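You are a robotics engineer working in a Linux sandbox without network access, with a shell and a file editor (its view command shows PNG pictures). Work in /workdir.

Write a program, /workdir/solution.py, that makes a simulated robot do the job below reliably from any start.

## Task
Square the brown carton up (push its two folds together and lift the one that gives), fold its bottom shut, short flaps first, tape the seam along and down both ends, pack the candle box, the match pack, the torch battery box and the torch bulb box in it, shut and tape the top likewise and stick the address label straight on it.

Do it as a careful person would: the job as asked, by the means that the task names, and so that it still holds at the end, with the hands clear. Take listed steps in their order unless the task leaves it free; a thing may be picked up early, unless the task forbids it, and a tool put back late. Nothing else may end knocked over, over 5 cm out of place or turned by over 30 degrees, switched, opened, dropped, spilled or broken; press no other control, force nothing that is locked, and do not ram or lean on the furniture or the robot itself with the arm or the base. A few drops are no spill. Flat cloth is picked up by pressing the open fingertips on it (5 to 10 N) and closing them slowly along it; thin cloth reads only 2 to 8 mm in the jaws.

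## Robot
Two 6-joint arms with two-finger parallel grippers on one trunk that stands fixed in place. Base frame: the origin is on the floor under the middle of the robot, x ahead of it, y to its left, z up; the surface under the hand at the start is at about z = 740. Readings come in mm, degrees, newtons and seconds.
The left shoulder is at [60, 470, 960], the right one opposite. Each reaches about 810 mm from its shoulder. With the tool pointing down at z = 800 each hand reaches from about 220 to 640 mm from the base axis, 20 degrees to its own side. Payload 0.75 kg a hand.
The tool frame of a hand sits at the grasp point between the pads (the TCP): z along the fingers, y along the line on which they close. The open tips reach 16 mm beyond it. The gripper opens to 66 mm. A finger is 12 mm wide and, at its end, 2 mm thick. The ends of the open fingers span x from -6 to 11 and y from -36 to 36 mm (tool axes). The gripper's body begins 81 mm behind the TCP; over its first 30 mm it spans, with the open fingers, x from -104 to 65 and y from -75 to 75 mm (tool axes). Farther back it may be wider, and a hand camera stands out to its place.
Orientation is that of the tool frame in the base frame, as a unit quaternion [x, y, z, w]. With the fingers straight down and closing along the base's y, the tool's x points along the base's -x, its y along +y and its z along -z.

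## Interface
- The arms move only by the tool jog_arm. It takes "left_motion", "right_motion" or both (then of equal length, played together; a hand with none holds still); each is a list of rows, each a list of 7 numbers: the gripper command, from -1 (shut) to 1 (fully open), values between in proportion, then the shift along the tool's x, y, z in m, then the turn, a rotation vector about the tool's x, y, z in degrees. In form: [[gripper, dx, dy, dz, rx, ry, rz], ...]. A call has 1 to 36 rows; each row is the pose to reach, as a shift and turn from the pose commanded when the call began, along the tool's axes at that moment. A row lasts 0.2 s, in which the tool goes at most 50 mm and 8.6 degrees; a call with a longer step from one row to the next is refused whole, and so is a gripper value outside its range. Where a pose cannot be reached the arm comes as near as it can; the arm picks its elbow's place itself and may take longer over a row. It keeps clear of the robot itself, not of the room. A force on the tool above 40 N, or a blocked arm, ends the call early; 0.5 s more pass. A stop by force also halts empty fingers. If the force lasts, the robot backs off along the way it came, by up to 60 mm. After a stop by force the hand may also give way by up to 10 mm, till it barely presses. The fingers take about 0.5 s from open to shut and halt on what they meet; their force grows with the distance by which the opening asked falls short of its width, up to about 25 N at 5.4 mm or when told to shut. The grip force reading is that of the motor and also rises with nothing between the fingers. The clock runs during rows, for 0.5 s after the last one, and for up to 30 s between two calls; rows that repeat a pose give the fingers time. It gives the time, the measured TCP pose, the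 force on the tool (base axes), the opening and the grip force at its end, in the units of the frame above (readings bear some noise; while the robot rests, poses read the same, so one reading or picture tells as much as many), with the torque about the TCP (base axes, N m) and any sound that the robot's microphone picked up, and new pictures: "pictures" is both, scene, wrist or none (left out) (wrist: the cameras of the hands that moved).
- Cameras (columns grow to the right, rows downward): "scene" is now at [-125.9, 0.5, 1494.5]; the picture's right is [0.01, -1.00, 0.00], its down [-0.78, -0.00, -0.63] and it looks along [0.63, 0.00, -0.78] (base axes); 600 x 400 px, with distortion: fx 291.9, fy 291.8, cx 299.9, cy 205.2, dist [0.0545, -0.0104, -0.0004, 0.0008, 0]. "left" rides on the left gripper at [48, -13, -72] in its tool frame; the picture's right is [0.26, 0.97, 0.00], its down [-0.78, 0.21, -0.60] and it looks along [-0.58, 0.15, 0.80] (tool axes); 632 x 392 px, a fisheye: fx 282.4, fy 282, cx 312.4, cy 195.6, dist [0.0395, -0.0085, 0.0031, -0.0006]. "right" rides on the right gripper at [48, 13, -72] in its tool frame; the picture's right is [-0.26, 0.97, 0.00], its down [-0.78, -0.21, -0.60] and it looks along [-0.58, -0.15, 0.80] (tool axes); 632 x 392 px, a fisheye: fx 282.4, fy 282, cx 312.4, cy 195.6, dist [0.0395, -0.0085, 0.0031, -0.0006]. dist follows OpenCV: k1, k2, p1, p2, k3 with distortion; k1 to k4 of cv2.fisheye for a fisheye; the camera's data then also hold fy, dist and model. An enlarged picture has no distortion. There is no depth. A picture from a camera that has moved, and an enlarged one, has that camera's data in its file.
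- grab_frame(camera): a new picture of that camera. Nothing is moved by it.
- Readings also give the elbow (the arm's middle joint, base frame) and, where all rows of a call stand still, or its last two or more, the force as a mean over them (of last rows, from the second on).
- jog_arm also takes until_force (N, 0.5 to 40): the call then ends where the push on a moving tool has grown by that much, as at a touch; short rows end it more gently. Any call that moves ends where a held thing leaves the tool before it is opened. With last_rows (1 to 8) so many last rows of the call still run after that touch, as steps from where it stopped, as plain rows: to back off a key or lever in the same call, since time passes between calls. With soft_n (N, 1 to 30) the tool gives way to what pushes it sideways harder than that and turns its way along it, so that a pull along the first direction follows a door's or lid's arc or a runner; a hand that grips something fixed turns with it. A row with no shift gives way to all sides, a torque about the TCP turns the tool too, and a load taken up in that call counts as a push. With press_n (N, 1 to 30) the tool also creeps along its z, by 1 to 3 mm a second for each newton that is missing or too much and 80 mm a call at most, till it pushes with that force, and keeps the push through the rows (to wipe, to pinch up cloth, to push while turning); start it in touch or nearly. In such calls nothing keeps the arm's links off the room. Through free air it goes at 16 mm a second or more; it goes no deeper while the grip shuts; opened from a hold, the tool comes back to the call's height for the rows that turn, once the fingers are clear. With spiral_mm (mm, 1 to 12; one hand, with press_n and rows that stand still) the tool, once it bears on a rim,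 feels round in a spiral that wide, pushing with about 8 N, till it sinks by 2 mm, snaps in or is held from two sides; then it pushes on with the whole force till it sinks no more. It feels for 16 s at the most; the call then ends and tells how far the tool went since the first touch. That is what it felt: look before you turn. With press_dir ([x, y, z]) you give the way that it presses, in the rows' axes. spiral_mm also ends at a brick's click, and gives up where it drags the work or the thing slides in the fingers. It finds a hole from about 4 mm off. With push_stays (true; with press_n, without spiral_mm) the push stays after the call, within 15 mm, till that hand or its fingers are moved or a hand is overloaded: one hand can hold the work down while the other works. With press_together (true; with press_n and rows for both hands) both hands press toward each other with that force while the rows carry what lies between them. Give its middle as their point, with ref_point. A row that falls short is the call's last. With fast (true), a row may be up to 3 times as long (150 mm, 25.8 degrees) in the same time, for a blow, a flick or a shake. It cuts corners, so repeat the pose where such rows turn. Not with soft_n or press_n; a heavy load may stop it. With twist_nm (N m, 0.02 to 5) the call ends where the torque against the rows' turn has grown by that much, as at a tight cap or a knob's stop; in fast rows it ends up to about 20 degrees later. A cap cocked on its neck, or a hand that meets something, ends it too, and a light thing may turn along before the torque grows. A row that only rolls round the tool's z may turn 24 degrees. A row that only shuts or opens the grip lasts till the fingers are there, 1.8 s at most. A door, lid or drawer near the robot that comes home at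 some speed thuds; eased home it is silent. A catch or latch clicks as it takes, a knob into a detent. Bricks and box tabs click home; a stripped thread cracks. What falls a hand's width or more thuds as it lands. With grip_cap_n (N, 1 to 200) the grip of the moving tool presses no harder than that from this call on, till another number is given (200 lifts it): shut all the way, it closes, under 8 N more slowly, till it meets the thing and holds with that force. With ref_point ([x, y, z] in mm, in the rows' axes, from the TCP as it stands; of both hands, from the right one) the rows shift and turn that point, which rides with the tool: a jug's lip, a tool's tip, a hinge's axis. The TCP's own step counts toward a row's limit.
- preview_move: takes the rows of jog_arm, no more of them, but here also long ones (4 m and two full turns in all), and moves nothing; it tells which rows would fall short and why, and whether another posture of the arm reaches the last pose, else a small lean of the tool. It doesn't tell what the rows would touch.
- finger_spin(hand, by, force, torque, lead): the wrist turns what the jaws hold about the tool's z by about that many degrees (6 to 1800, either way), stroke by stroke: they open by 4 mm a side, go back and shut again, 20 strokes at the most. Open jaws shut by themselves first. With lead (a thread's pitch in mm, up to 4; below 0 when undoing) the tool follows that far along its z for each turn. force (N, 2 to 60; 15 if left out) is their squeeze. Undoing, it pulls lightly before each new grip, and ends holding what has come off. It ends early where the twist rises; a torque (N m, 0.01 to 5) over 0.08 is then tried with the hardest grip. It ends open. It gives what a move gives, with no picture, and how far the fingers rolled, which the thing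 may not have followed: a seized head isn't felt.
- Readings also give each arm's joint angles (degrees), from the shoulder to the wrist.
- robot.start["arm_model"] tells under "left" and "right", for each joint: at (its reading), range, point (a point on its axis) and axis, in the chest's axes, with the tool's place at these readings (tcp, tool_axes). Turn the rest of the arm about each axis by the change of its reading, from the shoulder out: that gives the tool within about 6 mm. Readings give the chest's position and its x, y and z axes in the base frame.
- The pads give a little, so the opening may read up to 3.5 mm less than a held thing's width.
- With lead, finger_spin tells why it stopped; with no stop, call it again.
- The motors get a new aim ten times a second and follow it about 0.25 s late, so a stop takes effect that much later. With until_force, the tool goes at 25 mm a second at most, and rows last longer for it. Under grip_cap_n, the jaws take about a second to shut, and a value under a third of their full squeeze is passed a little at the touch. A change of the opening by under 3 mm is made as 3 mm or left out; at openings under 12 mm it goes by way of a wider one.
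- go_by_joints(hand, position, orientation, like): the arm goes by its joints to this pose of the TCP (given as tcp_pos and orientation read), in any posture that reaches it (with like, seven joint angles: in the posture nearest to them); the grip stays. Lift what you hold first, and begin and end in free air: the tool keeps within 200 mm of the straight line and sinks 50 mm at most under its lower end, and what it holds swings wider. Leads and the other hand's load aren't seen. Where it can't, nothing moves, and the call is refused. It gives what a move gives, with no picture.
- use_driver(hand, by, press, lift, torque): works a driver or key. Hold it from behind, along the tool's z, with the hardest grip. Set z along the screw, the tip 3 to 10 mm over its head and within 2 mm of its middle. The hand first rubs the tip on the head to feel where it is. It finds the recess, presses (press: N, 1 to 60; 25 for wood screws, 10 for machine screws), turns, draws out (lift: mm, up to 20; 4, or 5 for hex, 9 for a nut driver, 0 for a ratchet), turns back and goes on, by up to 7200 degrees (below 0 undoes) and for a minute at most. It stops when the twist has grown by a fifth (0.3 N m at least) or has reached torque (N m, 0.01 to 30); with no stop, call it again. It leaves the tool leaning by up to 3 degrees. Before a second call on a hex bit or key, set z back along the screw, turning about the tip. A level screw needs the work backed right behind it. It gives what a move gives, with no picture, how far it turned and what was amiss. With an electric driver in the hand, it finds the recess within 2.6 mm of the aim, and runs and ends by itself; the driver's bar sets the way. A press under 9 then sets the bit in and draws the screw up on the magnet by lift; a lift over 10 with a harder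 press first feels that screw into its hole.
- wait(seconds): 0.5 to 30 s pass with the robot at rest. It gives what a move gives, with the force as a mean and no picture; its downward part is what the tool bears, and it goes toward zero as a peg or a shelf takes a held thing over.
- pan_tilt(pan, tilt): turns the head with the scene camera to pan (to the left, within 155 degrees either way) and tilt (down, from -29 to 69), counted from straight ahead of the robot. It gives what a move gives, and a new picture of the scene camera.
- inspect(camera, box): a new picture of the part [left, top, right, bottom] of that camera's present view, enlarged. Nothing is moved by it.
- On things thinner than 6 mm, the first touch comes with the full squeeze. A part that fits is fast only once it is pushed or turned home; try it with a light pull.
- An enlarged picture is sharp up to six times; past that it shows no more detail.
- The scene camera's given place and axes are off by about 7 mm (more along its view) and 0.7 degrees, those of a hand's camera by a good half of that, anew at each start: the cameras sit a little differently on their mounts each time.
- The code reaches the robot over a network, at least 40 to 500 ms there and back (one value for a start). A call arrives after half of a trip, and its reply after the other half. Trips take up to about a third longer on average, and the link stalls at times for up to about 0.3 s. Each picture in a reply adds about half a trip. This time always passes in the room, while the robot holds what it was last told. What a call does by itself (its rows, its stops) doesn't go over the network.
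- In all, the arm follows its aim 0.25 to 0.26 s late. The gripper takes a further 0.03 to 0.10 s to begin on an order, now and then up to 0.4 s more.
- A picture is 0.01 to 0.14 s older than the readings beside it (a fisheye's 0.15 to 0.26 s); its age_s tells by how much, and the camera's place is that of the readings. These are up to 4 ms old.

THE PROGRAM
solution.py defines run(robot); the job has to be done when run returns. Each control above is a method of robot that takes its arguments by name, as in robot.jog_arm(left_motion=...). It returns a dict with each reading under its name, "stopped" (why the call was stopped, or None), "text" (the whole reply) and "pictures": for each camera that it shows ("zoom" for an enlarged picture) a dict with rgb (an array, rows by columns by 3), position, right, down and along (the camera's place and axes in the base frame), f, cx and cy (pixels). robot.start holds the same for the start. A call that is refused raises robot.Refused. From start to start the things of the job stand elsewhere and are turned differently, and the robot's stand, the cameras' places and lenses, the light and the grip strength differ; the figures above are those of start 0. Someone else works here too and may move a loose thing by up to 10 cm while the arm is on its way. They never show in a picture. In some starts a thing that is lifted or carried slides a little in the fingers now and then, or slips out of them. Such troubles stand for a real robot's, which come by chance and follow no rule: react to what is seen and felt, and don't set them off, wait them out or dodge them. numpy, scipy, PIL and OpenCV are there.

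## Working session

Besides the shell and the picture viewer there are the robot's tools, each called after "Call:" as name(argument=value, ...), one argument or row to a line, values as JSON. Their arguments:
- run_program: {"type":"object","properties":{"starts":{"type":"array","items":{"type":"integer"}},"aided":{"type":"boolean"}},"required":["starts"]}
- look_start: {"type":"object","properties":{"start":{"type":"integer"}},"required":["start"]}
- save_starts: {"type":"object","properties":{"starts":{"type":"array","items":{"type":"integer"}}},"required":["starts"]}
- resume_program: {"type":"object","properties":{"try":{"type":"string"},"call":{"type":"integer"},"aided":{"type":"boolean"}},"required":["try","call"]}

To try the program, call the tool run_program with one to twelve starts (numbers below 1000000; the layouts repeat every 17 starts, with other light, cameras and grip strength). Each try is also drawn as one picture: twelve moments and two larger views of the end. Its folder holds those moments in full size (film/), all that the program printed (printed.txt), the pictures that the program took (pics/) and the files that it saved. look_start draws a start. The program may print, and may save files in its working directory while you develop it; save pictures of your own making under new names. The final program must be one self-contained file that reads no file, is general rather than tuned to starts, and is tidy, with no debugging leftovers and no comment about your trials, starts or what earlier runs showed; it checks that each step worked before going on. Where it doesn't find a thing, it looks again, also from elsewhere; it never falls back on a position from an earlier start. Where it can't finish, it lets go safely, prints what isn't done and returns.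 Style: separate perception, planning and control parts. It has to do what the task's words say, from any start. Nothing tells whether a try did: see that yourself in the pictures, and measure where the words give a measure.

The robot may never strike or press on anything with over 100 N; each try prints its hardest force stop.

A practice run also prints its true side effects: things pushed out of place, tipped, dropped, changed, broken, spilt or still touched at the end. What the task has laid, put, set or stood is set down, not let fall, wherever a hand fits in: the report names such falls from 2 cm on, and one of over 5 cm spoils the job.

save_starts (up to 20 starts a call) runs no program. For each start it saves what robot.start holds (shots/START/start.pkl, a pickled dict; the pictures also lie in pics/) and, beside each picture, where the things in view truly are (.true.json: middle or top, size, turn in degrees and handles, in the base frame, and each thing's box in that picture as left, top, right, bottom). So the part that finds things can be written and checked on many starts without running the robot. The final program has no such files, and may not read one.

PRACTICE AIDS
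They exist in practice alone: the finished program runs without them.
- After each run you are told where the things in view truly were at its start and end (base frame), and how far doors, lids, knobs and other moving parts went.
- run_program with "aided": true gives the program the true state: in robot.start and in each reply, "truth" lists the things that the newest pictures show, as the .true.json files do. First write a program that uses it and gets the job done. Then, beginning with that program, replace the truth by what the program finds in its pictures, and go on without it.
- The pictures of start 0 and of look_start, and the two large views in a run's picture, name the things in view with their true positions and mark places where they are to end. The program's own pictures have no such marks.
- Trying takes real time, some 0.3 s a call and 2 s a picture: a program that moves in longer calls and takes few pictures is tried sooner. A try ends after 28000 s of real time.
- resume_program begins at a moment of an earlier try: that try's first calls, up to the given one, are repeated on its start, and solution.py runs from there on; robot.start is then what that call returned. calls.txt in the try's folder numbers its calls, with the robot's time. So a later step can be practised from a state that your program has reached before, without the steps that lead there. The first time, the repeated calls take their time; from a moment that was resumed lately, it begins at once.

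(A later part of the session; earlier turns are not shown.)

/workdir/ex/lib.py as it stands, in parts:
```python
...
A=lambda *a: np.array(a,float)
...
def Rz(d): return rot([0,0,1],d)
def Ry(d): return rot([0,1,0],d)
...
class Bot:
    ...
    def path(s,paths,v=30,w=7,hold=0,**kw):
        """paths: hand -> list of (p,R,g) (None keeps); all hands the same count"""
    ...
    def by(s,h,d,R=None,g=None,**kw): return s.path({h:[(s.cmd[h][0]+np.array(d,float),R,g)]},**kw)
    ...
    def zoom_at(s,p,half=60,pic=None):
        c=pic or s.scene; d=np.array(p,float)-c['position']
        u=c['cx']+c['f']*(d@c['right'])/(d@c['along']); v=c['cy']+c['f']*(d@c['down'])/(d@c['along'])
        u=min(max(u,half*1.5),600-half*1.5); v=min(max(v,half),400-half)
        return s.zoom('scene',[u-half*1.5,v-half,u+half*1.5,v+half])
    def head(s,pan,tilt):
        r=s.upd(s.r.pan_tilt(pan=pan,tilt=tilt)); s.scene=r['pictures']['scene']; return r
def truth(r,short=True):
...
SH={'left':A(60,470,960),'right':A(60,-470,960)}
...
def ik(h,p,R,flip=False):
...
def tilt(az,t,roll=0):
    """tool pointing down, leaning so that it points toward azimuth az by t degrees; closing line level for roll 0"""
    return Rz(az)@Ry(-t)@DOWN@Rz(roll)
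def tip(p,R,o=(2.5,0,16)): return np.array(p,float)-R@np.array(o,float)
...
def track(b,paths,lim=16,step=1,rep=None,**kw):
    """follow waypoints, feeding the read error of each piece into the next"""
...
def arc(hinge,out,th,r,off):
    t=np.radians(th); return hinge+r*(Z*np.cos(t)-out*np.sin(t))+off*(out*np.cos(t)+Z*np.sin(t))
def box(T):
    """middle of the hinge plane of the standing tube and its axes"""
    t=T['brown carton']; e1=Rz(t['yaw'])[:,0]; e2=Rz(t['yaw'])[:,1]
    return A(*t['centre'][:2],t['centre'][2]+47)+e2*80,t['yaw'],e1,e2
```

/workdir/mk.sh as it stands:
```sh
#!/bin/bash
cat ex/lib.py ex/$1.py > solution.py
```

Call:
resume_program(
  try="030_start7",
  call=149,
  aided=true,
)

```text
start 7: the program ran to its end; ended at 365 s after 41 calls; force stops 1, the hardest at 42 N; side effects: none; picture: runs/031_start7/film.png
truly, at the start (base frame, mm): brown carton middle [330.0, -265.0, 742.0], turned -90.0 degrees; candle box middle [289.0, 45.0, 758.0], turned -2.0 degrees; brown carton inside top [285.0, -265.0, 823.0], turned -90.0 degrees; match pack middle [525.0, -58.0, 755.0], turned 92.0 degrees; torch battery box middle [397.0, 58.0, 755.0], turned -83.0 degrees; torch bulb box middle [463.0, 220.0, 757.0], turned -5.0 degrees; address label middle [541.0, 89.0, 815.0], turned -95.0 degrees; brown carton left wall middle [330.0, -230.0, 748.0], turned to 2.0 degrees (shut 90.0, open 0.0); brown carton left top flap middle [417.0, -231.0, 748.0], turned to 0.0 degrees (shut 90.0, open 0.0); brown carton left bottom flap middle [243.0, -230.0, 748.0], turned to 0.0 degrees (shut 90.0, open 0.0); brown carton front top flap middle [421.0, -266.0, 742.0], turned to 0.0 degrees (shut 90.0, open 0.0); brown carton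 front bottom flap middle [238.0, -265.0, 742.0], turned to 0.0 degrees (shut 90.0, open 0.0); label feeder middle [566.0, 87.0, 777.0], turned -95.0 degrees; brown carton back wall middle [328.0, -425.0, 751.0], turned to 178.0 degrees (shut 90.0, open 0.0); brown carton back top flap middle [420.0, -426.0, 751.0], turned to 0.0 degrees (shut 90.0, open 0.0); brown carton back bottom flap middle [237.0, -425.0, 751.0], turned to 0.0 degrees (shut 90.0, open 0.0)
truly, at the end (base frame, mm): brown carton middle [288.0, -273.0, 871.0], turned -46.0 degrees; candle box middle [287.0, 50.0, 758.0], turned -1.0 degrees; brown carton inside top [347.0, -216.0, 916.0], turned -46.0 degrees; match pack middle [525.0, -58.0, 755.0], turned 92.0 degrees; torch battery box middle [397.0, 58.0, 755.0], turned -83.0 degrees; torch bulb box middle [463.0, 220.0, 757.0], turned -5.0 degrees; address label middle [541.0, 89.0, 815.0], turned -95.0 degrees; brown carton front bottom flap middle [282.0, -279.0, 962.0], turned to -12.4 degrees (shut 90.0, open 0.0); brown carton left bottom flap middle [293.0, -162.0, 933.0], turned to 68.1 degrees (shut 90.0, open 0.0); brown carton back bottom flap middle [414.0, -159.0, 962.0], turned to -8.4 degrees (shut 90.0, open 0.0); brown carton right bottom flap middle [403.0, -273.0, 929.0], turned to 74.1 degrees (shut 90.0, open 0.0); brown carton back wall middle [409.0, -163.0, 871.0], turned to 91.8 degrees (shut 90.0, open 0.0); brown carton left wall middle [268.0, -134.0, 871.0], turned to 88.2 degrees (shut 90.0, open 0.0); brown carton right wall middle [430.0, -302.0, 871.0], turned to 88.2 degrees (shut 90.0, open 0.0); brown carton front top flap middle [288.0, -273.0, 780.0], turned to -0.3 degrees (shut 90.0, open 0.0); brown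 carton left top flap middle [268.0, -134.0, 784.0], turned to 0.8 degrees (shut 90.0, open 0.0)
truly, parts that move: brown carton left wall turns from 90 (shut) to 0 (open) degrees: 2 at the start, 2 to 92.9 on the way, 88.2 at the end; brown carton left top flap turns from 90 (shut) to 0 (open) degrees: 0 at the start, 0 to 0.8 on the way, 0.8 at the end; brown carton left bottom flap turns from 90 (shut) to 0 (open) degrees: 0 at the start, 0 to 118.5 on the way, 68.1 at the end; brown carton front top flap turns from 90 (shut) to 0 (open) degrees: 0 at the start, -0.6 to 3.8 on the way, -0.3 at the end; brown carton front bottom flap turns from 90 (shut) to 0 (open) degrees: 0 at the start, -12.4 to 0 on the way, -12.4 at the end; brown carton back wall turns from 90 (shut) to 0 (open) degrees: 178 at the start, 87.1 to 178 on the way, 91.8 at the end; brown carton back top flap turns from 90 (shut) to 0 (open) degrees: 0 at the start, -1.7 to 5.3 on the way, 1.6 at the end; brown carton back bottom flap turns from 90 (shut) to 0 (open) degrees: 0 at the start, -8.4 to 0 on the way, -8.4 at the end
0,-27,30)'] ['(-3,5,1)', '(3,0,1)']    TRUTH carton [289, -272, 871] y-46 t90; bbf=-8; bw=91; fbf=-12; ftf=0; lbf=68; lw=88; rbf=74; rw=88
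WARN margin left -10 11 12 [  64.9   41.7   53.9    4.2   34.6 -185.4]
SHORT ['left hand out of reach, approached as far as the arm can: row 4 (row 4: joint 6 at its end (1 is at the shoulder); short by 7.0 mm and 1.0 degrees)']
   err ['(8,34,53)', '(-19,-30,34)'] ['(-2,5,2)', '(1,-1,5)']    TRUTH carton [289, -272, 871] y-46 t90; bbf=-8; bw=91; fbf=-12; ftf=0; lbf=68; lw=88; rbf=74; rw=88
WARN margin left -9 10 11 [  65.9   43.2   55.     3.1   31.9 -184. ]
SHORT ['left hand out of reach, approached as far as the arm can: row 4 (row 4: joint 6 at its end (1 is at the shoulder); short by 7.0 mm and 1.0 degrees)']
   err ['(11,31,50)', '(-15,-23,34)'] ['(-6,14,-2)', '(1,-1,4)']    TRUTH carton [289, -272, 871] y-46 t90; bbf=-8; bw=91; fbf=-12; ftf=0; lbf=68; lw=88; rbf=74; rw=88
WARN margin left -9 9 10 [  66.    43.9   56.6    3.2   29.5 -184.1]
SHORT ['left hand out of reach, approached as far as the arm can: row 5 (row 5: joint 6 at its end (1 is at the shoulder); short by 7.0 mm and 1.0 degrees)']
   err ['(2,15,44)', '(-8,-12,25)'] ['(-2,5,1)', '(1,-2,5)']    TRUTH carton [289, -272, 871] y-46 t90; bbf=-8; bw=91; fbf=-12; ftf=0; lbf=68; lw=88; rbf=74; rw=88
WARN margin left -9 7 8 [  65.9   44.4   57.7    3.5   27.9 -184.4]
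SHORT ['left hand out of reach, approached as far as the arm can: row 4 (row 4: joint 6 at its end (1 is at the shoulder); short by 7.0 mm and 2.0 degrees)']
   err ['(0,9,37)', '(-3,-6,18)'] ['(2,-2,4)', '(0,1,4)']    TRUTH carton [289, -272, 871] y-46 t90; bbf=-8; bw=91; fbf=-12; ftf=0; lbf=68; lw=88; rbf=74; rw=88
WARN margin left -11 1 2 [  64.6   41.7   55.8    4.8   32.7 -186.3]
SHORT ['left hand out of reach, approached as far as the arm can: row 1 (row 1: joint 6 at its end (1 is at the shoulder); short by 5.0 mm and 2.0 degrees)']
   err ['(-9,0,1)', '(0,0,-21)'] ['(1,-2,4)', '(2,-1,-7)']    TRUTH carton [289, -272, 871] y-46 t90; bbf=-8; bw=91; fbf=-12; ftf=0; lbf=68; lw=88; rbf=74; rw=88
WARN margin left -20 6 7 [  58.5   36.4   54.9   11.4   39.7 -194.9]
SHORT ['left hand out of reach, approached as far as the arm can: row 2 (row 2: joint 6 at its end (1 is at the shoulder); short by 14.0 mm and 2.0 degrees)']
   err ['(-49,-37,-57)', '(31,32,-50)'] ['(-5,9,-2)', '(3,3,-2)']    TRUTH carton [288, -273, 871] y-46 t90; bbf=-8; bw=91; fbf=-12; ftf=0; lbf=68; ltf=0; lw=88; rbf=74; rw=88
```

```bash
cd /workdir && head -16 runs/031_start7/printed.txt | cut -c1-200; cat runs/031_start7/calls.txt | sed -n '168,176p'; python3 mont.py last 3 0.6 $(ls runs/031*/pics | grep png | tail -19 | sed -n '5p;7p;8p' | cut -c1-3 | sed 's/^0*//')
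```

```text
   TRUTH carton [286, -270, 871] y-47 t90; bbf=-8; bw=90; fbf=-12; lbf=57; ltf=0; lw=89; rbf=52; rw=89
   err ['(-2,0,18)', '(1,-1,8)'] ['(-2,16,-4)', '(5,1,0)']    TRUTH carton [286, -270, 871] y-47 t90; bbf=-8; bw=90; fbf=-12; lbf=57; ltf=0; lw=89; rbf=52; rw=89
   err ['(0,0,0)', '(2,-1,-3)'] ['(-4,16,-2)', '(12,1,1)']    TRUTH carton [286, -270, 871] y-47 t90; bbf=-8; bw=90; fbf=-12; lbf=57; ltf=0; lw=89; rbf=60; rw=89
   err ['(2,-4,6)', '(1,1,7)'] ['(-1,3,2)', '(6,1,3)']    TRUTH carton [286, -270, 871] y-47 t90; bbf=-8; bw=90; fbf=-12; lbf=70; ltf=0; lw=89; rbf=77; rw=89
   err ['(3,1,-12)', '(-3,4,4)'] ['(6,-19,2)', '(3,1,7)']    TRUTH carton [286, -270, 871] y-47 t90; bbf=-8; bw=90; fbf=-12; lbf=107; ltf=0; lw=89; rbf=98; rw=89
   err ['(2,-1,0)', '(-2,3,1)'] ['(4,-18,2)', '(0,0,6)']    TRUTH carton [286, -270, 871] y-47 t90; bbf=-8; bw=90; fbf=-12; lbf=107; ltf=0; lw=89; rbf=115; rw=89
   err ['(2,0,3)', '(-4,1,-1)'] ['(5,-17,2)', '(-7,0,6)']    TRUTH carton [286, -270, 871] y-47 t90; bbf=-8; bw=90; fbf=-12; lbf=115; ltf=0; lw=89; rbf=126; rw=89
   err ['(1,1,11)', '(-3,4,2)'] ['(-2,10,3)', '(-8,2,13)']    TRUTH carton [289, -270, 872] y-46 t90; bbf=-8; bw=90; fbf=-12; lbf=118; ltf=0; lw=89; rbf=130; rw=89
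   err ['(-7,1,-9)', '(5,-10,-15)'] ['(-1,4,-1)', '(-1,0,-4)']    TRUTH carton [289, -272, 871] y-46 t90; bbf=-8; bw=91; fbf=-12; lbf=83; ltf=0; lw=88; rbf=103; rw=88
   err ['(1,-2,-9)', '(5,-3,-3)'] ['(4,-15,0)', '(-2,0,-5)']    TRUTH carton [289, -272, 871] y-46 t90; bbf=-8; bw=91; fbf=-12; lbf=68; ltf=0; lw=88; rbf=74; rw=88
   TRUTH carton [289, -272, 871] y-46 t90; bbf=-8; bw=91; fbf=-12; lbf=68; ltf=0; lw=88; rbf=74; rw=88
WARN margin left -23 14 15 [  55.3   35.    50.8   13.6   45.7 -197.8]
SHORT ['left hand out of reach, approached as far as the arm can: row 11 (row 11: joint 6 at its end (1 is at the shoulder); short by 9.0 mm and 1.0 degrees)']
WARN margin left -26 9 10 [  55.9   35.5   60.8   16.1   35.4 -201.1]
SHORT ['left hand out of reach, approached as far as the arm can: row 2 (row 2: joint 6 at its end (1 is at the shoulder); short by 10.0 mm and 2.0 degrees)']
   err ['(-50,-7,50)', '(38,3,46)'] ['(8,-16,4)', '(7,1,4)']    TRUTH carton [289, -272, 871] y-46 t90; bbf=-8; btf=1; bw=91; fbf=-12; ftf=0; lbf=68; lw=88; rbf=74; rw=88
168 338.2 s inspect
169 340.7 s jog_arm
170 341.1 s inspect
171 341.8 s inspect
172 345.0 s jog_arm
173 346.3 s jog_arm
174 346.8 s inspect
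175 348.4 s jog_arm
176 348.8 s inspect
runs/031_start7 (1080, 237) 3
```

View /workdir/m.png

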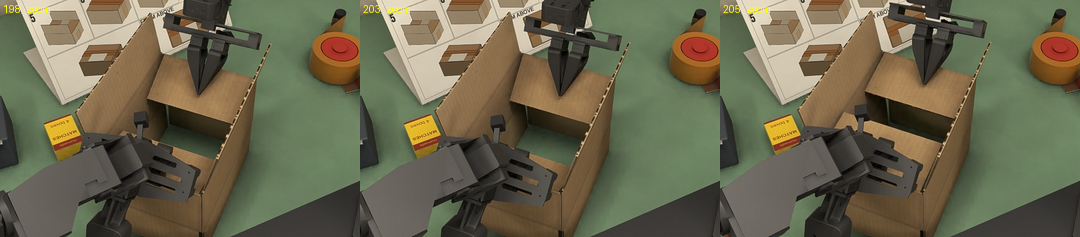

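```bash
cd /workdir
cat >> ex/lib.py <<'E'
def fk(h,q):
    q=np.array(q,float)
    if h=='left': q[[0,3,5]]*=-1
    U=np.hypot(59.5,300); a0=np.degrees(np.arctan2(59.5,300))
    W=Rz(q[0]); F=W@Ry(q[1]+q[2]); R=F@Rz(q[3])@Ry(q[4])@Rz(q[5])
    return SH[h]+W@Ry(q[1]+a0)@A(0,0,U)+F[:,2]*300+R[:,2]*199.7,R
def jway(b,h,p,R,g=None,flip=False,q0=None,n=12):
    """waypoints along a straight line of the TCP with the wrist joints interpolated"""
    q0=b.q(h) if q0 is None else q0; q1=ik(h,p,R,flip); p0=fk(h,q0)[0]
    return [(p0+(np.array(p)-p0)*k,fk(h,q0+(q1-q0)*k)[1],g) for k in np.linspace(0,1,n+1)[1:]]
E
cat > ex/e11.py <<'E'
def run(robot):
    b=Bot(robot); m=A(352,-219,918); H=('left','right')
    b.head(-25,48); look=lambda p=m: truth(b.zoom_at(p,62))
    sg={'left':-1,'right':1}
    m,yaw,e1,e2=box(look()); m=m+Z*4
    def Q(h,t,r,o=6):
        R=tilt(yaw-22,50,0) if h=='left' else tilt(yaw+90,30,0); out=-e2*sg[h]
        return tip(arc(m+out*79+e1*sg[h]*25,out,t,r,o)+Z*(10 if h=='left' else 3),R),R,-1
    b.path({h:[(b.cmd[h][0]+Z*45,None,None)] for h in H},v=20)
    b.path({h:jway(b,h,*Q(h,0,125,50)) for h in H},v=20,w=8)
    track(b,{h:[Q(h,*a) for a in ((0,68,45),(-5,68),(10,68),(25,68),(40,68),(55,66),(70,62),(85,58),(95,56))] for h in H},v=8,rep=look)
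    track(b,{h:[Q(h,*a) for a in ((60,56,10),(40,60,70))] for h in H},v=15,rep=look)
E
./mk.sh e11
```

```text
(no output)
```

Call:
resume_program(
  try="031_start7",
  call=171,
  aided=true,
)

```text
start 7: the program ran to its end; ended at 370 s after 18 calls; force stops 0; side effects: gp carton back bottom is still touched; picture: runs/032_start7/film.png
truly, at the start (base frame, mm): brown carton middle [330.0, -265.0, 742.0], turned -90.0 degrees; candle box middle [289.0, 45.0, 758.0], turned -2.0 degrees; brown carton inside top [285.0, -265.0, 823.0], turned -90.0 degrees; match pack middle [525.0, -58.0, 755.0], turned 92.0 degrees; torch battery box middle [397.0, 58.0, 755.0], turned -83.0 degrees; torch bulb box middle [463.0, 220.0, 757.0], turned -5.0 degrees; address label middle [541.0, 89.0, 815.0], turned -95.0 degrees; brown carton left wall middle [330.0, -230.0, 748.0], turned to 2.0 degrees (shut 90.0, open 0.0); brown carton left top flap middle [417.0, -231.0, 748.0], turned to 0.0 degrees (shut 90.0, open 0.0); brown carton left bottom flap middle [243.0, -230.0, 748.0], turned to 0.0 degrees (shut 90.0, open 0.0); brown carton front top flap middle [421.0, -266.0, 742.0], turned to 0.0 degrees (shut 90.0, open 0.0); brown carton front bottom flap middle [238.0, -265.0, 742.0], turned to 0.0 degrees (shut 90.0, open 0.0); label feeder middle [566.0, 87.0, 777.0], turned -95.0 degrees; brown carton back wall middle [328.0, -425.0, 751.0], turned to 178.0 degrees (shut 90.0, open 0.0); brown carton back top flap middle [420.0, -426.0, 751.0], turned to 0.0 degrees (shut 90.0, open 0.0); brown carton back bottom flap middle [237.0, -425.0, 751.0], turned to 0.0 degrees (shut 90.0, open 0.0)
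truly, at the end (base frame, mm): brown carton middle [337.0, -308.0, 871.0], turned -25.0 degrees; candle box middle [287.0, 50.0, 758.0], turned -1.0 degrees; brown carton inside top [372.0, -235.0, 916.0], turned -25.0 degrees; match pack middle [525.0, -58.0, 755.0], turned 92.0 degrees; torch battery box middle [397.0, 58.0, 755.0], turned -83.0 degrees; torch bulb box middle [463.0, 220.0, 757.0], turned -5.0 degrees; address label middle [541.0, 89.0, 815.0], turned -95.0 degrees; brown carton back bottom flap middle [407.0, -165.0, 963.0], turned to 5.3 degrees (shut 90.0, open 0.0); brown carton front bottom flap middle [337.0, -309.0, 963.0], turned to -0.6 degrees (shut 90.0, open 0.0); brown carton left bottom flap middle [301.0, -202.0, 933.0], turned to 68.1 degrees (shut 90.0, open 0.0); brown carton back wall middle [409.0, -162.0, 871.0], turned to 90.9 degrees (shut 90.0, open 0.0); brown carton right bottom flap middle [443.0, -268.0, 929.0], turned to 74.1 degrees (shut 90.0, open 0.0); brown carton left wall middle [267.0, -185.0, 871.0], turned to 89.1 degrees (shut 90.0, open 0.0); brown carton right wall middle [478.0, -285.0, 871.0], turned to 89.1 degrees (shut 90.0, open 0.0); brown carton back top flap middle [409.0, -160.0, 780.0], turned to -1.6 degrees (shut 90.0, open 0.0); brown carton front top flap middle [338.0, -307.0, 780.0], turned to 2.6 degrees (shut 90.0, open 0.0)
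truly, parts that move: brown carton left wall turns from 90 (shut) to 0 (open) degrees: 2 at the start, 2 to 89.9 on the way, 89.1 at the end; brown carton left top flap turns from 90 (shut) to 0 (open) degrees: 0 at the start, 0 to 0.8 on the way, 0.8 at the end; brown carton left bottom flap turns from 90 (shut) to 0 (open) degrees: 0 at the start, 0 to 118.5 on the way, 68.1 at the end; brown carton front top flap turns from 90 (shut) to 0 (open) degrees: 0 at the start, -1.3 to 2.6 on the way, 2.6 at the end; brown carton front bottom flap turns from 90 (shut) to 0 (open) degrees: 0 at the start, -12.3 to 5.9 on the way, -0.6 at the end; brown carton back wall turns from 90 (shut) to 0 (open) degrees: 178 at the start, 90.1 to 178 on the way, 90.9 at the end; brown carton back top flap turns from 90 (shut) to 0 (open) degrees: 0 at the start, -1.6 to 1.6 on the way, -1.6 at the end; brown carton back bottom flap turns from 90 (shut) to 0 (open) degrees: 0 at the start, -8.4 to 8.1 on the way, 5.3 at the end
   TRUTH carton [289, -272, 871] y-46 t90; bbf=-8; bw=91; fbf=-12; ftf=0; lbf=68; ltf=0; lw=88; rbf=74; rw=88
   err ['(2,-1,4)', '(0,0,4)'] ['(1,0,4)', '(0,1,4)']    TRUTH carton [289, -272, 871] y-46 t90; bbf=-8; btf=1; bw=91; fbf=-12; ftf=0; lbf=68; ltf=0; lw=88; rbf=74; rw=88
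   err ['(4,5,-2)', '(-3,-4,-7)'] ['(-8,14,-2)', '(-5,-5,-2)']    TRUTH carton [295, -278, 871] y-42 t90; bbf=-5; btf=1; bw=93; fbf=-9; ftf=0; lbf=68; ltf=0; lw=86; rbf=74; rw=86
   err ['(11,6,-2)', '(1,-1,1)'] ['(-6,18,0)', '(-6,-6,-3)']    TRUTH carton [323, -292, 871] y-35 t89; bbf=6; btf=1; bw=90; fbf=4; ftf=0; lbf=68; ltf=0; lw=89; rbf=74; rw=89
   err ['(36,19,1)', '(1,-7,-2)'] ['(-4,26,0)', '(-12,-14,0)']    TRUTH carton [335, -289, 871] y-36 t90; bbf=7; btf=1; bw=90; fbf=5; ftf=0; lbf=68; ltf=0; lw=89; rbf=74; rw=89
   err ['(73,32,8)', '(-1,-6,-3)'] ['(7,-10,3)', '(4,2,1)'] stopped in row 3 (left hand): the arm was blocked; the commanded pose is now the measured one   TRUTH carton [357, -283, 871] y-38 t90; bbf=7; btf=1; bw=90; fbf=3; ftf=-1; lbf=68; ltf=0; lw=89; rbf=74; rw=89
   err ['(74,39,27)', '(0,-10,0)'] ['(7,12,11)', '(-8,-12,9)']    TRUTH carton [359, -282, 871] y-37 t90; bbf=8; btf=1; bw=90; fbf=5; ftf=0; lbf=68; ltf=0; lw=89; rbf=74; rw=89
   err ['(-14,-15,-26)', '(-1,9,-5)'] ['(1,-2,-3)', '(2,0,-5)']    TRUTH carton [337, -308, 871] y-25 t90; bbf=5; btf=-1; bw=90; fbf=0; ftf=2; lbf=68; ltf=0; lw=89; rbf=74; rw=89
```

```bash
cd /workdir
cat > ex/e12.py <<'E'
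def run(robot):
    b=Bot(robot); m=A(352,-219,918); h='right'
    b.head(-25,48); look=lambda p=m: truth(b.zoom_at(p,62))
    m,yaw,e1,e2=box(look())
    def P(t,r,o=5,k=42):
        R=tilt(yaw+180,k,0); return tip(arc(m+e1*115,e1,t,r,o)+Z*3,R),R,-1
    b.by('left',-e1*60+Z*40)
    W=[P(*a) for a in ((70,52,8,30),(105,48,5,25),(125,46,5,15),(135,45,5,5),(145,45,5,0),(155,45,5,-5))]
    U=[P(*a) for a in ((120,45,8,10),(60,50,40,25))]
    track(b,{h:W},v=8,rep=look)
    track(b,{h:U},v=15,rep=look)
    track(b,{h:W},v=8,step=2); look()
    for k in range(6): robot.wait(seconds=30)
    look(); track(b,{h:U},v=15); look()
E
./mk.sh e12
```

```text
(no output)
```

Call:
resume_program(
  try="031_start7",
  call=171,
  aided=true,
)

```text
start 7: the program ran to its end; ended at 561 s after 33 calls; force stops 0; side effects: none; picture: runs/033_start7/film.png
truly, at the start (base frame, mm): brown carton middle [330.0, -265.0, 742.0], turned -90.0 degrees; candle box middle [289.0, 45.0, 758.0], turned -2.0 degrees; brown carton inside top [285.0, -265.0, 823.0], turned -90.0 degrees; match pack middle [525.0, -58.0, 755.0], turned 92.0 degrees; torch battery box middle [397.0, 58.0, 755.0], turned -83.0 degrees; torch bulb box middle [463.0, 220.0, 757.0], turned -5.0 degrees; address label middle [541.0, 89.0, 815.0], turned -95.0 degrees; brown carton left wall middle [330.0, -230.0, 748.0], turned to 2.0 degrees (shut 90.0, open 0.0); brown carton left top flap middle [417.0, -231.0, 748.0], turned to 0.0 degrees (shut 90.0, open 0.0); brown carton left bottom flap middle [243.0, -230.0, 748.0], turned to 0.0 degrees (shut 90.0, open 0.0); brown carton front top flap middle [421.0, -266.0, 742.0], turned to 0.0 degrees (shut 90.0, open 0.0); brown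 carton front bottom flap middle [238.0, -265.0, 742.0], turned to 0.0 degrees (shut 90.0, open 0.0); label feeder middle [566.0, 87.0, 777.0], turned -95.0 degrees; brown carton back wall middle [328.0, -425.0, 751.0], turned to 178.0 degrees (shut 90.0, open 0.0); brown carton back top flap middle [420.0, -426.0, 751.0], turned to 0.0 degrees (shut 90.0, open 0.0); brown carton back bottom flap middle [237.0, -425.0, 751.0], turned to 0.0 degrees (shut 90.0, open 0.0)
truly, at the end (base frame, mm): brown carton middle [308.0, -297.0, 871.0], turned -48.0 degrees; candle box middle [287.0, 50.0, 758.0], turned -1.0 degrees; brown carton inside top [368.0, -242.0, 916.0], turned -48.0 degrees; torch battery box middle [397.0, 58.0, 755.0], turned -83.0 degrees; torch bulb box middle [463.0, 220.0, 757.0], turned -5.0 degrees; address label middle [541.0, 89.0, 815.0], turned -95.0 degrees; brown carton right bottom flap middle [423.0, -300.0, 925.0], turned to 80.3 degrees (shut 90.0, open 0.0); brown carton back bottom flap middle [437.0, -188.0, 962.0], turned to -8.4 degrees (shut 90.0, open 0.0); brown carton front bottom flap middle [301.0, -303.0, 962.0], turned to -12.3 degrees (shut 90.0, open 0.0); brown carton right wall middle [449.0, -331.0, 871.0], turned to 87.6 degrees (shut 90.0, open 0.0); brown carton left bottom flap middle [316.0, -187.0, 934.0], turned to 67.8 degrees (shut 90.0, open 0.0); brown carton back wall middle [433.0, -192.0, 871.0], turned to 92.4 degrees (shut 90.0, open 0.0); brown carton left wall middle [292.0, -158.0, 871.0], turned to 87.6 degrees (shut 90.0, open 0.0); brown carton right top flap middle [449.0, -331.0, 784.0], turned to 0.0 degrees (shut 90.0, open 0.0); brown carton back top flap middle [433.0, -192.0, 780.0],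 turned to 0.6 degrees (shut 90.0, open 0.0); brown carton front top flap middle [308.0, -297.0, 780.0], turned to 0.7 degrees (shut 90.0, open 0.0)
truly, parts that move: brown carton left wall turns from 90 (shut) to 0 (open) degrees: 2 at the start, 2 to 88.3 on the way, 87.6 at the end; brown carton left top flap turns from 90 (shut) to 0 (open) degrees: 0 at the start, 0 to 0.8 on the way, 0.8 at the end; brown carton left bottom flap turns from 90 (shut) to 0 (open) degrees: 0 at the start, 0 to 68.1 on the way, 67.8 at the end; brown carton front top flap turns from 90 (shut) to 0 (open) degrees: 0 at the start, -0.6 to 0.7 on the way, 0.7 at the end; brown carton front bottom flap turns from 90 (shut) to 0 (open) degrees: 0 at the start, -12.3 to 0 on the way, -12.3 at the end; brown carton back wall turns from 90 (shut) to 0 (open) degrees: 178 at the start, 91.7 to 178 on the way, 92.4 at the end; brown carton back top flap turns from 90 (shut) to 0 (open) degrees: 0 at the start, 0 to 1.6 on the way, 0.6 at the end; brown carton back bottom flap turns from 90 (shut) to 0 (open) degrees: 0 at the start, -8.4 to 0 on the way, -8.4 at the end
   TRUTH carton [289, -272, 871] y-46 t90; bbf=-8; bw=91; fbf=-12; lbf=68; ltf=0; lw=88; rbf=74; rw=88
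   err ['(3,1,4)'] ['(12,3,0)']    TRUTH carton [289, -272, 871] y-46 t90; bbf=-8; btf=1; bw=91; fbf=-12; lbf=68; lw=88; rbf=74; rw=88
   err ['(1,2,2)'] ['(8,3,2)']    TRUTH carton [289, -272, 871] y-46 t90; bbf=-8; btf=1; bw=91; fbf=-12; ftf=0; lbf=68; rbf=99; rw=88
   err ['(-1,1,1)'] ['(9,5,3)']    TRUTH carton [290, -275, 871] y-46 t90; bbf=-8; btf=1; bw=92; fbf=-12; lbf=68; rbf=117; rw=87
   err ['(-1,0,-1)'] ['(7,6,2)']    TRUTH carton [291, -276, 872] y-46 t90; bbf=-8; btf=1; bw=92; fbf=-12; ftf=0; lbf=68; rbf=127; rw=87
   err ['(0,0,1)'] ['(7,4,1)']    TRUTH carton [294, -279, 871] y-46 t90; bbf=-8; btf=1; bw=93; fbf=-12; ftf=0; lbf=68; rbf=132; rw=86
   err ['(1,-1,1)'] ['(7,6,3)']    TRUTH carton [297, -281, 871] y-46 t90; bbf=-8; btf=1; bw=93; fbf=-12; ftf=0; lbf=67; rbf=138; rw=86
   err ['(-3,-4,-6)'] ['(1,1,-4)']    TRUTH carton [297, -282, 871] y-47 t90; bbf=-8; btf=0; bw=92; fbf=-12; ftf=0; lbf=67; rbf=112; rw=87
   err ['(-2,-1,5)'] ['(-10,-2,-3)']    TRUTH carton [300, -286, 871] y-47 t90; bbf=-8; btf=0; bw=92; fbf=-12; lbf=67; lw=87; rbf=80; rw=87
   TRUTH carton [307, -296, 871] y-48 t90; bbf=-8; btf=0; bw=92; fbf=-12; ftf=0; lbf=67; rbf=125; rw=87
   TRUTH carton [307, -296, 871] y-48 t90; bbf=-8; btf=0; bw=92; fbf=-12; ftf=0; lbf=67; rbf=125; rw=87
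   TRUTH carton [308, -297, 871] y-48 t90; bbf=-8; btf=0; bw=92; fbf=-12; lbf=67; lw=87; rbf=80; rw=87
```

```bash
cd /workdir
cat > ex/e12.py <<'E'
def run(robot):
    b=Bot(robot); m=A(352,-219,918); h='right'; H=('left','right')
    b.head(-25,48); look=lambda p=m: truth(b.zoom_at(p,62))
    b.path({'left':[(b.cmd['left'][0]+Z*50,None,None),(b.cmd['left'][0]+A(-30,150,80),None,None)],h:[(b.cmd[h][0]+Z*50,None,None),(b.cmd[h][0]+Z*55,None,1)]})
    for sg in (1,-1):
        m,yaw,e1,e2=box(look()); R=tilt(yaw+90,25,0)
        def P(z,w):
            return tip(m+e1*sg*(119+(4 if w>30 else 0)-w/2)+e2*28+Z*z,R),R,w/33-1
        b.path({h:jway(b,h,*P(110,66))},v=20,w=8)
        track(b,{h:[P(50,66),P(0,66),P(-30,66),P(-30,40),P(-30,26),P(-30,17)]},v=8,rep=look,hold=1)
        track(b,{h:[P(-30,60),P(110,66)]},v=15); look()
E
./mk.sh e12
```

```text
(no output)
```

Call:
resume_program(
  try="031_start7",
  call=171,
  aided=true,
)

```text
start 7: the program ran to its end; ended at 392 s after 32 calls; force stops 0; side effects: none; picture: runs/034_start7/film.png
truly, at the start (base frame, mm): brown carton middle [330.0, -265.0, 742.0], turned -90.0 degrees; candle box middle [289.0, 45.0, 758.0], turned -2.0 degrees; brown carton inside top [285.0, -265.0, 823.0], turned -90.0 degrees; match pack middle [525.0, -58.0, 755.0], turned 92.0 degrees; torch battery box middle [397.0, 58.0, 755.0], turned -83.0 degrees; torch bulb box middle [463.0, 220.0, 757.0], turned -5.0 degrees; address label middle [541.0, 89.0, 815.0], turned -95.0 degrees; brown carton left wall middle [330.0, -230.0, 748.0], turned to 2.0 degrees (shut 90.0, open 0.0); brown carton left top flap middle [417.0, -231.0, 748.0], turned to 0.0 degrees (shut 90.0, open 0.0); brown carton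 left bottom flap middle [243.0, -230.0, 748.0], turned to 0.0 degrees (shut 90.0, open 0.0); brown carton front top flap middle [421.0, -266.0, 742.0], turned to 0.0 degrees (shut 90.0, open 0.0); brown carton front bottom flap middle [238.0, -265.0, 742.0], turned to 0.0 degrees (shut 90.0, open 0.0); label feeder middle [566.0, 87.0, 777.0], turned -95.0 degrees; brown carton back wall middle [328.0, -425.0, 751.0], turned to 178.0 degrees (shut 90.0, open 0.0); brown carton back top flap middle [420.0, -426.0, 751.0], turned to 0.0 degrees (shut 90.0, open 0.0); brown carton back bottom flap middle [237.0, -425.0, 751.0], turned to 0.0 degrees (shut 90.0, open 0.0)
truly, at the end (base frame, mm): brown carton middle [282.0, -279.0, 871.0], turned -41.0 degrees; candle box middle [287.0, 50.0, 758.0], turned -1.0 degrees; brown carton inside top [336.0, -218.0, 916.0], turned -41.0 degrees; match pack middle [525.0, -58.0, 755.0], turned 92.0 degrees; torch battery box middle [397.0, 58.0, 755.0], turned -83.0 degrees; torch bulb box middle [463.0, 220.0, 757.0], turned -5.0 degrees; address label middle [541.0, 89.0, 815.0], turned -95.0 degrees; brown carton left bottom flap middle [280.0, -171.0, 923.0], turned to 83.0 degrees (shut 90.0, open 0.0); brown carton back bottom flap middle [399.0, -157.0, 962.0], turned to -8.4 degrees (shut 90.0, open 0.0); brown carton front bottom flap middle [276.0, -286.0, 962.0], turned to -12.3 degrees (shut 90.0, open 0.0); brown carton left wall middle [251.0, -143.0, 871.0], turned to 87.6 degrees (shut 90.0, open 0.0); brown carton back wall middle [395.0, -161.0, 871.0], turned to 92.4 degrees (shut 90.0, open 0.0); brown carton right bottom flap middle [397.0, -270.0, 922.0], turned to 84.9 degrees (shut 90.0, open 0.0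); brown carton left top flap middle [252.0, -143.0, 784.0], turned to 0.8 degrees (shut 90.0, open 0.0); brown carton right wall middle [426.0, -297.0, 871.0], turned to 87.6 degrees (shut 90.0, open 0.0); brown carton back top flap middle [395.0, -161.0, 780.0], turned to 0.3 degrees (shut 90.0, open 0.0)
truly, parts that move: brown carton left wall turns from 90 (shut) to 0 (open) degrees: 2 at the start, 2 to 88.3 on the way, 87.6 at the end; brown carton left top flap turns from 90 (shut) to 0 (open) degrees: 0 at the start, 0 to 0.8 on the way, 0.8 at the end; brown carton left bottom flap turns from 90 (shut) to 0 (open) degrees: 0 at the start, 0 to 146.1 on the way, 83 at the end; brown carton front top flap turns from 90 (shut) to 0 (open) degrees: 0 at the start, -0.6 to 0.6 on the way, 0.6 at the end; brown carton front bottom flap turns from 90 (shut) to 0 (open) degrees: 0 at the start, -12.3 to 0 on the way, -12.3 at the end; brown carton back wall turns from 90 (shut) to 0 (open) degrees: 178 at the start, 91.7 to 178 on the way, 92.4 at the end; brown carton back top flap turns from 90 (shut) to 0 (open) degrees: 0 at the start, 0 to 2.3 on the way, 0.3 at the end; brown carton back bottom flap turns from 90 (shut) to 0 (open) degrees: 0 at the start, -8.4 to 0 on the way, -8.4 at the end
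   TRUTH carton [289, -272, 871] y-46 t90; bbf=-8; btf=1; bw=91; fbf=-12; lbf=68; lw=88; rbf=74; rw=88
   err ['(-1,0,10)'] ['(0,0,5)']    TRUTH carton [289, -272, 871] y-46 t90; bbf=-8; btf=1; bw=91; fbf=-12; lbf=68; lw=88; rbf=74; rw=88
   err ['(3,3,3)'] ['(0,0,8)']    TRUTH carton [290, -273, 872] y-46 t90; bbf=-8; btf=2; bw=92; fbf=-12; ftf=0; lbf=68; rbf=93; rw=87
   err ['(0,0,0)'] ['(1,0,5)']    TRUTH carton [287, -272, 871] y-45 t90; bbf=-8; btf=0; bw=92; fbf=-12; ftf=0; lbf=68; rbf=121; rw=87
   err ['(-5,1,-4)'] ['(-7,-2,2)']    TRUTH carton [283, -273, 871] y-45 t90; bbf=-8; btf=0; bw=92; fbf=-12; ftf=0; lbf=67; rbf=137; rw=87
   err ['(0,-1,-2)'] ['(2,1,1)'] stopped in row 3 (right hand): the held thing left the tool; the commanded pose is now the measured one   TRUTH carton [284, -280, 871] y-42 t90; bbf=-8; btf=0; bw=92; fbf=-12; ftf=0; lbf=67; rbf=148; rw=87
   TRUTH carton [286, -284, 871] y-43 t90; bbf=-8; btf=0; bw=92; fbf=-12; lbf=67; lw=87; rbf=93; rw=87
   TRUTH carton [286, -284, 871] y-43 t90; bbf=-8; btf=0; bw=92; fbf=-12; lbf=67; lw=87; rbf=93; rw=87
   err ['(-2,0,8)'] ['(1,0,4)']    TRUTH carton [286, -284, 871] y-43 t90; bbf=-8; btf=0; bw=92; fbf=-12; lbf=67; ltf=0; lw=87; rbf=93; rw=87
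   err ['(1,0,2)'] ['(0,1,6)']    TRUTH carton [286, -284, 871] y-43 t90; bbf=-8; btf=0; bw=92; fbf=-12; ftf=0; lbf=92; ltf=0; lw=87; rbf=85
   err ['(1,2,1)'] ['(1,1,7)']    TRUTH carton [286, -284, 871] y-43 t90; bbf=-8; btf=0; bw=92; fbf=-12; ftf=0; lbf=120; ltf=0; lw=87; rbf=85
   err ['(4,-2,-1)'] ['(0,-4,5)']    TRUTH carton [286, -282, 871] y-43 t90; bbf=-8; btf=0; bw=92; fbf=-12; ftf=0; lbf=133; ltf=0; lw=87; rbf=84
   err ['(1,-1,-1)'] ['(1,0,2)'] stopped in row 2 (right hand): the held thing left the tool; the commanded pose is now the measured one   TRUTH carton [286, -282, 872] y-42 t90; bbf=-8; btf=0; bw=92; fbf=-12; ftf=0; lbf=145; ltf=0; lw=87; rbf=84
   TRUTH carton [282, -279, 871] y-41 t90; bbf=-8; btf=0; bw=92; fbf=-12; lbf=83; ltf=0; lw=87; rbf=84; rw=87
```

```bash
cd /workdir
cat > ex/e11.py <<'E'
def run(robot):
    b=Bot(robot); m=A(352,-219,918); H=('left','right')
    b.head(-25,48); look=lambda p=m: truth(b.zoom_at(p,62))
    sg={'left':-1,'right':1}
    m,yaw,e1,e2=box(look()); m=m+Z*4
    def Q(h,t,r,o=6):
        R=tilt(yaw-25,50,0) if h=='left' else tilt(yaw+90,30,0); out=-e2*sg[h]
        return tip(arc(m+out*79+e1*sg[h]*12,out,t,r,o)+Z*(10 if h=='left' else 3),R),R,-1
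    b.path({'right':jway(b,'right',*Q('right',0,125,50))},v=20,w=8)
    b.path({'left':jway(b,'left',*Q('left',0,125,50))},v=20,w=8)
    track(b,{h:[Q(h,*a) for a in ((0,68,45),(-8,68),(10,68),(25,66),(40,62),(55,56),(70,50),(85,48),(95,46))] for h in H},v=8,rep=look,lim=12)
    track(b,{h:[Q(h,*a) for a in ((60,56,10),(40,60,70))] for h in H},v=15,rep=look)
E
./mk.sh e11; tail -1 runs/034_start7/calls.txt
```

```text
203 392.1 s inspect
```

Call:
resume_program(
  try="034_start7",
  call=203,
  aided=true,
)

```text
start 7: the program ran to its end; ended at 429 s after 26 calls; force stops 0; side effects: none; picture: runs/035_start7/film.png
truly, at the start (base frame, mm): brown carton middle [330.0, -265.0, 742.0], turned -90.0 degrees; candle box middle [289.0, 45.0, 758.0], turned -2.0 degrees; brown carton inside top [285.0, -265.0, 823.0], turned -90.0 degrees; match pack middle [525.0, -58.0, 755.0], turned 92.0 degrees; torch battery box middle [397.0, 58.0, 755.0], turned -83.0 degrees; torch bulb box middle [463.0, 220.0, 757.0], turned -5.0 degrees; address label middle [541.0, 89.0, 815.0], turned -95.0 degrees; brown carton left wall middle [330.0, -230.0, 748.0], turned to 2.0 degrees (shut 90.0, open 0.0); brown carton left top flap middle [417.0, -231.0, 748.0], turned to 0.0 degrees (shut 90.0, open 0.0); brown carton left bottom flap middle [243.0, -230.0, 748.0], turned to 0.0 degrees (shut 90.0, open 0.0); brown carton front top flap middle [421.0, -266.0, 742.0], turned to 0.0 degrees (shut 90.0, open 0.0); brown carton front bottom flap middle [238.0, -265.0, 742.0], turned to 0.0 degrees (shut 90.0, open 0.0); label feeder middle [566.0, 87.0, 777.0], turned -95.0 degrees; brown carton back wall middle [328.0, -425.0, 751.0], turned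 to 178.0 degrees (shut 90.0, open 0.0); brown carton back top flap middle [420.0, -426.0, 751.0], turned to 0.0 degrees (shut 90.0, open 0.0); brown carton back bottom flap middle [237.0, -425.0, 751.0], turned to 0.0 degrees (shut 90.0, open 0.0)
truly, at the end (base frame, mm): brown carton middle [292.0, -305.0, 871.0], turned -40.0 degrees; candle box middle [287.0, 50.0, 758.0], turned -1.0 degrees; brown carton inside top [344.0, -242.0, 916.0], turned -40.0 degrees; match pack middle [525.0, -58.0, 755.0], turned 92.0 degrees; torch battery box middle [397.0, 58.0, 755.0], turned -83.0 degrees; torch bulb box middle [463.0, 220.0, 757.0], turned -5.0 degrees; address label middle [541.0, 89.0, 815.0], turned -95.0 degrees; brown carton front bottom flap middle [311.0, -282.0, 950.0], turned to 46.2 degrees (shut 90.0, open 0.0); brown carton back bottom flap middle [381.0, -200.0, 953.0], turned to 40.2 degrees (shut 90.0, open 0.0); brown carton left bottom flap middle [286.0, -194.0, 920.0], turned to 87.6 degrees (shut 90.0, open 0.0); brown carton back wall middle [398.0, -180.0, 871.0], turned to 90.9 degrees (shut 90.0, open 0.0); brown carton right bottom flap middle [404.0, -291.0, 920.0], turned to 87.1 degrees (shut 90.0, open 0.0); brown carton left wall middle [255.0, -168.0, 871.0], turned to 89.1 degrees (shut 90.0, open 0.0); brown carton right wall middle [435.0, -317.0, 871.0], turned to 89.1 degrees (shut 90.0, open 0.0); brown carton back top flap middle [398.0, -180.0, 780.0], turned to -1.0 degrees (shut 90.0, open 0.0); brown carton front top flap middle [293.0, -304.0, 780.0], turned to 2.0 degrees (shut 90.0, open 0.0)
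truly, parts that move: brown carton left wall turns from 90 (shut) to 0 (open) degrees: 2 at the start, 2 to 90.1 on the way, 89.1 at the end; brown carton left top flap turns from 90 (shut) to 0 (open) degrees: 0 at the start, 0 to 0.8 on the way, 0.8 at the end; brown carton left bottom flap turns from 90 (shut) to 0 (open) degrees: 0 at the start, 0 to 146.1 on the way, 87.6 at the end; brown carton front top flap turns from 90 (shut) to 0 (open) degrees: 0 at the start, -0.6 to 10.5 on the way, 2 at the end; brown carton front bottom flap turns from 90 (shut) to 0 (open) degrees: 0 at the start, -12.3 to 87.2 on the way, 46.2 at the end; brown carton back wall turns from 90 (shut) to 0 (open) degrees: 178 at the start, 89.9 to 178 on the way, 90.9 at the end; brown carton back top flap turns from 90 (shut) to 0 (open) degrees: 0 at the start, -2.5 to 2.3 on the way, -1 at the end; brown carton back bottom flap turns from 90 (shut) to 0 (open) degrees: 0 at the start, -8.4 to 78.6 on the way, 40.2 at the end
   TRUTH carton [282, -279, 871] y-41 t90; bbf=-8; btf=0; bw=92; fbf=-12; lbf=83; ltf=0; lw=87; rbf=84; rw=87
   err ['(4,0,8)', '(2,0,2)'] ['(2,-1,5)', '(-1,-1,5)']    TRUTH carton [282, -279, 871] y-41 t90; bbf=-8; btf=0; bw=92; fbf=-12; ftf=0; lbf=83; lw=87; rbf=84; rw=87
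   err ['(3,4,-6)', '(-4,-2,-5)'] ['(-6,14,-1)', '(-4,-4,-3)']    TRUTH carton [282, -280, 871] y-41 t90; bbf=-5; btf=0; bw=92; fbf=-9; ftf=0; lbf=82; lw=87; rbf=84; rw=87
   err ['(14,7,-3)', '(-1,-1,-1)'] ['(-8,18,0)', '(-6,-6,-3)']    TRUTH carton [301, -286, 871] y-38 t89; bbf=6; btf=0; bw=91; fbf=6; ftf=0; lbf=83; lw=88; rbf=85; rw=88
   err ['(21,7,1)', '(1,-1,1)'] ['(-5,21,1)', '(-8,-8,-1)']    TRUTH carton [305, -288, 871] y-40 t88; bbf=16; btf=0; bw=90; fbf=20; ftf=0; lbf=83; lw=89; rbf=85; rw=89
   err ['(28,7,4)', '(0,-2,4)'] ['(-5,20,0)', '(-7,-10,2)']    TRUTH carton [308, -292, 871] y-40 t90; bbf=28; btf=0; bw=89; fbf=31; ftf=1; lbf=84; lw=90; rbf=85; rw=90
   err ['(25,3,11)', '(5,3,7)'] ['(6,-1,8)', '(-1,-2,8)']    TRUTH carton [307, -292, 871] y-40 t90; bbf=38; btf=0; bw=90; fbf=46; ftf=1; lbf=87; lw=89; rbf=86; rw=89
   err ['(13,-4,7)', '(3,2,3)'] ['(5,-2,10)', '(3,-2,9)']    TRUTH carton [300, -301, 871] y-40 t90; bbf=53; btf=-1; bw=90; fbf=65; ftf=9; lbf=88; lw=90; rbf=88; rw=90
   err ['(13,-2,6)', '(-2,2,1)'] ['(5,-4,9)', '(2,-2,10)']    TRUTH carton [293, -303, 870] y-40 t90; bbf=63; btf=-2; bw=91; fbf=81; ftf=10; lbf=89; lw=88; rbf=89; rw=88
   err ['(3,-5,5)', '(0,3,4)'] ['(4,-6,9)', '(3,0,9)']    TRUTH carton [293, -303, 870] y-40 t90; bbf=78; btf=-2; bw=91; fbf=87; ftf=10; lbf=89; lw=88; rbf=89; rw=88
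   err ['(-5,-2,-22)', '(-7,-3,-13)'] ['(8,-16,2)', '(0,2,-3)']    TRUTH carton [292, -304, 870] y-40 t90; bbf=68; btf=-1; bw=91; fbf=65; ftf=10; lbf=88; lw=88; rbf=88; rw=88
   err ['(-8,-1,-16)', '(1,0,-5)'] ['(1,-2,-6)', '(1,1,-4)']    TRUTH carton [292, -305, 871] y-40 t90; bbf=40; btf=-1; bw=90; fbf=46; ftf=2; lbf=87; lw=89; rbf=87; rw=89
```

```bash
cd /workdir
cat ex/e3.py; ls runs/019_start0/pics runs/008_start0/pics runs/004_start0/pics | head -70
```

```text
def run(robot):
    global GHOLD
    b=Bot(robot); b.g['right']=-1
    b.cmd['right']=gun_hold(A(500,-480,850),gunG(Rz(125)[:,0],-10))
    b.head(-25,45)
    GHOLD=(A(-180,32,-3),tilt(0,47,180))
    t=Rz(172)[:,0]
    for al,ro,f in ((-5,A(462,-235,0),6),(28,A(455,-235,0),8)):
        G=gunG(t,al)
        b.go('right',*gun_hold(ro+Z*830,G),v=15,w=4,hold=2)
        b.go('right',*gun_hold(ro+Z*785,G),v=15,w=4,hold=2); b.rep('hang',['right']); T=truth(b.zoom_at(ro+Z*800,40))
        r=b.by('right',Z*0,hold=12,press_n=f,press_dir=pdir(b,'right',-Z)); b.rep('press',['right']); print(r['text'].split('\n')[0][:300],r['text'].split('\n')[-1][:300]); b.sync('right')
        truth(b.zoom_at(ro+t*30+Z*780,34))
        b.by('right',t*40,v=4,hold=2,press_n=f,press_dir=pdir(b,'right',-Z)); b.rep('pull',['right']); truth(b.zoom_at(ro+t*30+Z*780,34)); b.sync('right')
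        b.by('right',Z*45+t*10,v=5); b.rep('up',['right']); truth(b.zoom_at(ro+t*30+Z*780,34))
runs/004_start0/pics:
000_left.json
000_left.png
000_right.json
000_right.png
000_scene.json
000_scene.png
003_zoom.json
003_zoom.png
006_zoom.json
006_zoom.png
010_zoom.json
010_zoom.png
015_zoom.json
015_zoom.png

runs/008_start0/pics:
000_left.json
000_left.png
000_right.json
000_right.png
000_scene.json
000_scene.png
002_scene.json
002_scene.png
004_right.json
004_right.png
007_zoom.json
007_zoom.png
009_zoom.json
009_zoom.png
010_right.json
010_right.png
012_zoom.json
012_zoom.png
016_zoom.json
016_zoom.png
018_zoom.json
018_zoom.png
021_zoom.json
021_zoom.png

runs/019_start0/pics:
039_zoom.json
039_zoom.png
040_scene.json
040_scene.png
042_zoom.json
042_zoom.png
045_zoom.json
045_zoom.png
```

```bash
cd /workdir && python3 - <<'E'
from PIL import Image
import glob
fs=['runs/004_start0/pics/003_zoom.png','runs/004_start0/pics/006_zoom.png','runs/008_start0/pics/007_zoom.png','runs/008_start0/pics/012_zoom.png','runs/019_start0/pics/042_zoom.png','runs/019_start0/pics/045_zoom.png']
ims=[Image.open(f).convert('RGB') for f in fs]
ims=[i.resize((520,int(i.height*520/i.width))) for i in ims]
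h=max(i.height for i in ims)
W=Image.new('RGB',(1560,2*h))
for k,i in enumerate(ims): W.paste(i,(k%3*520,k//3*h))
W.save('m.png')
E
ls runs/00[2-3]*/pics | head -40
```

```text
runs/002_start0/pics:
000_left.json
000_left.png
000_right.json
000_right.png
000_scene.json
000_scene.png
001_zoom.json
001_zoom.png
002_zoom.json
002_zoom.png
003_zoom.json
003_zoom.png
004_zoom.json
004_zoom.png
005_zoom.json
005_zoom.png

runs/003_start0/pics:
000_left.json
000_left.png
000_right.json
000_right.png
000_scene.json
000_scene.png
003_right.json
003_right.png
003_scene.json
003_scene.png
004_zoom.json
004_zoom.png
005_right.json
005_right.png
006_zoom.json
006_zoom.png
007_right.json
007_right.png
009_zoom.json
009_zoom.png
011_right.json
```

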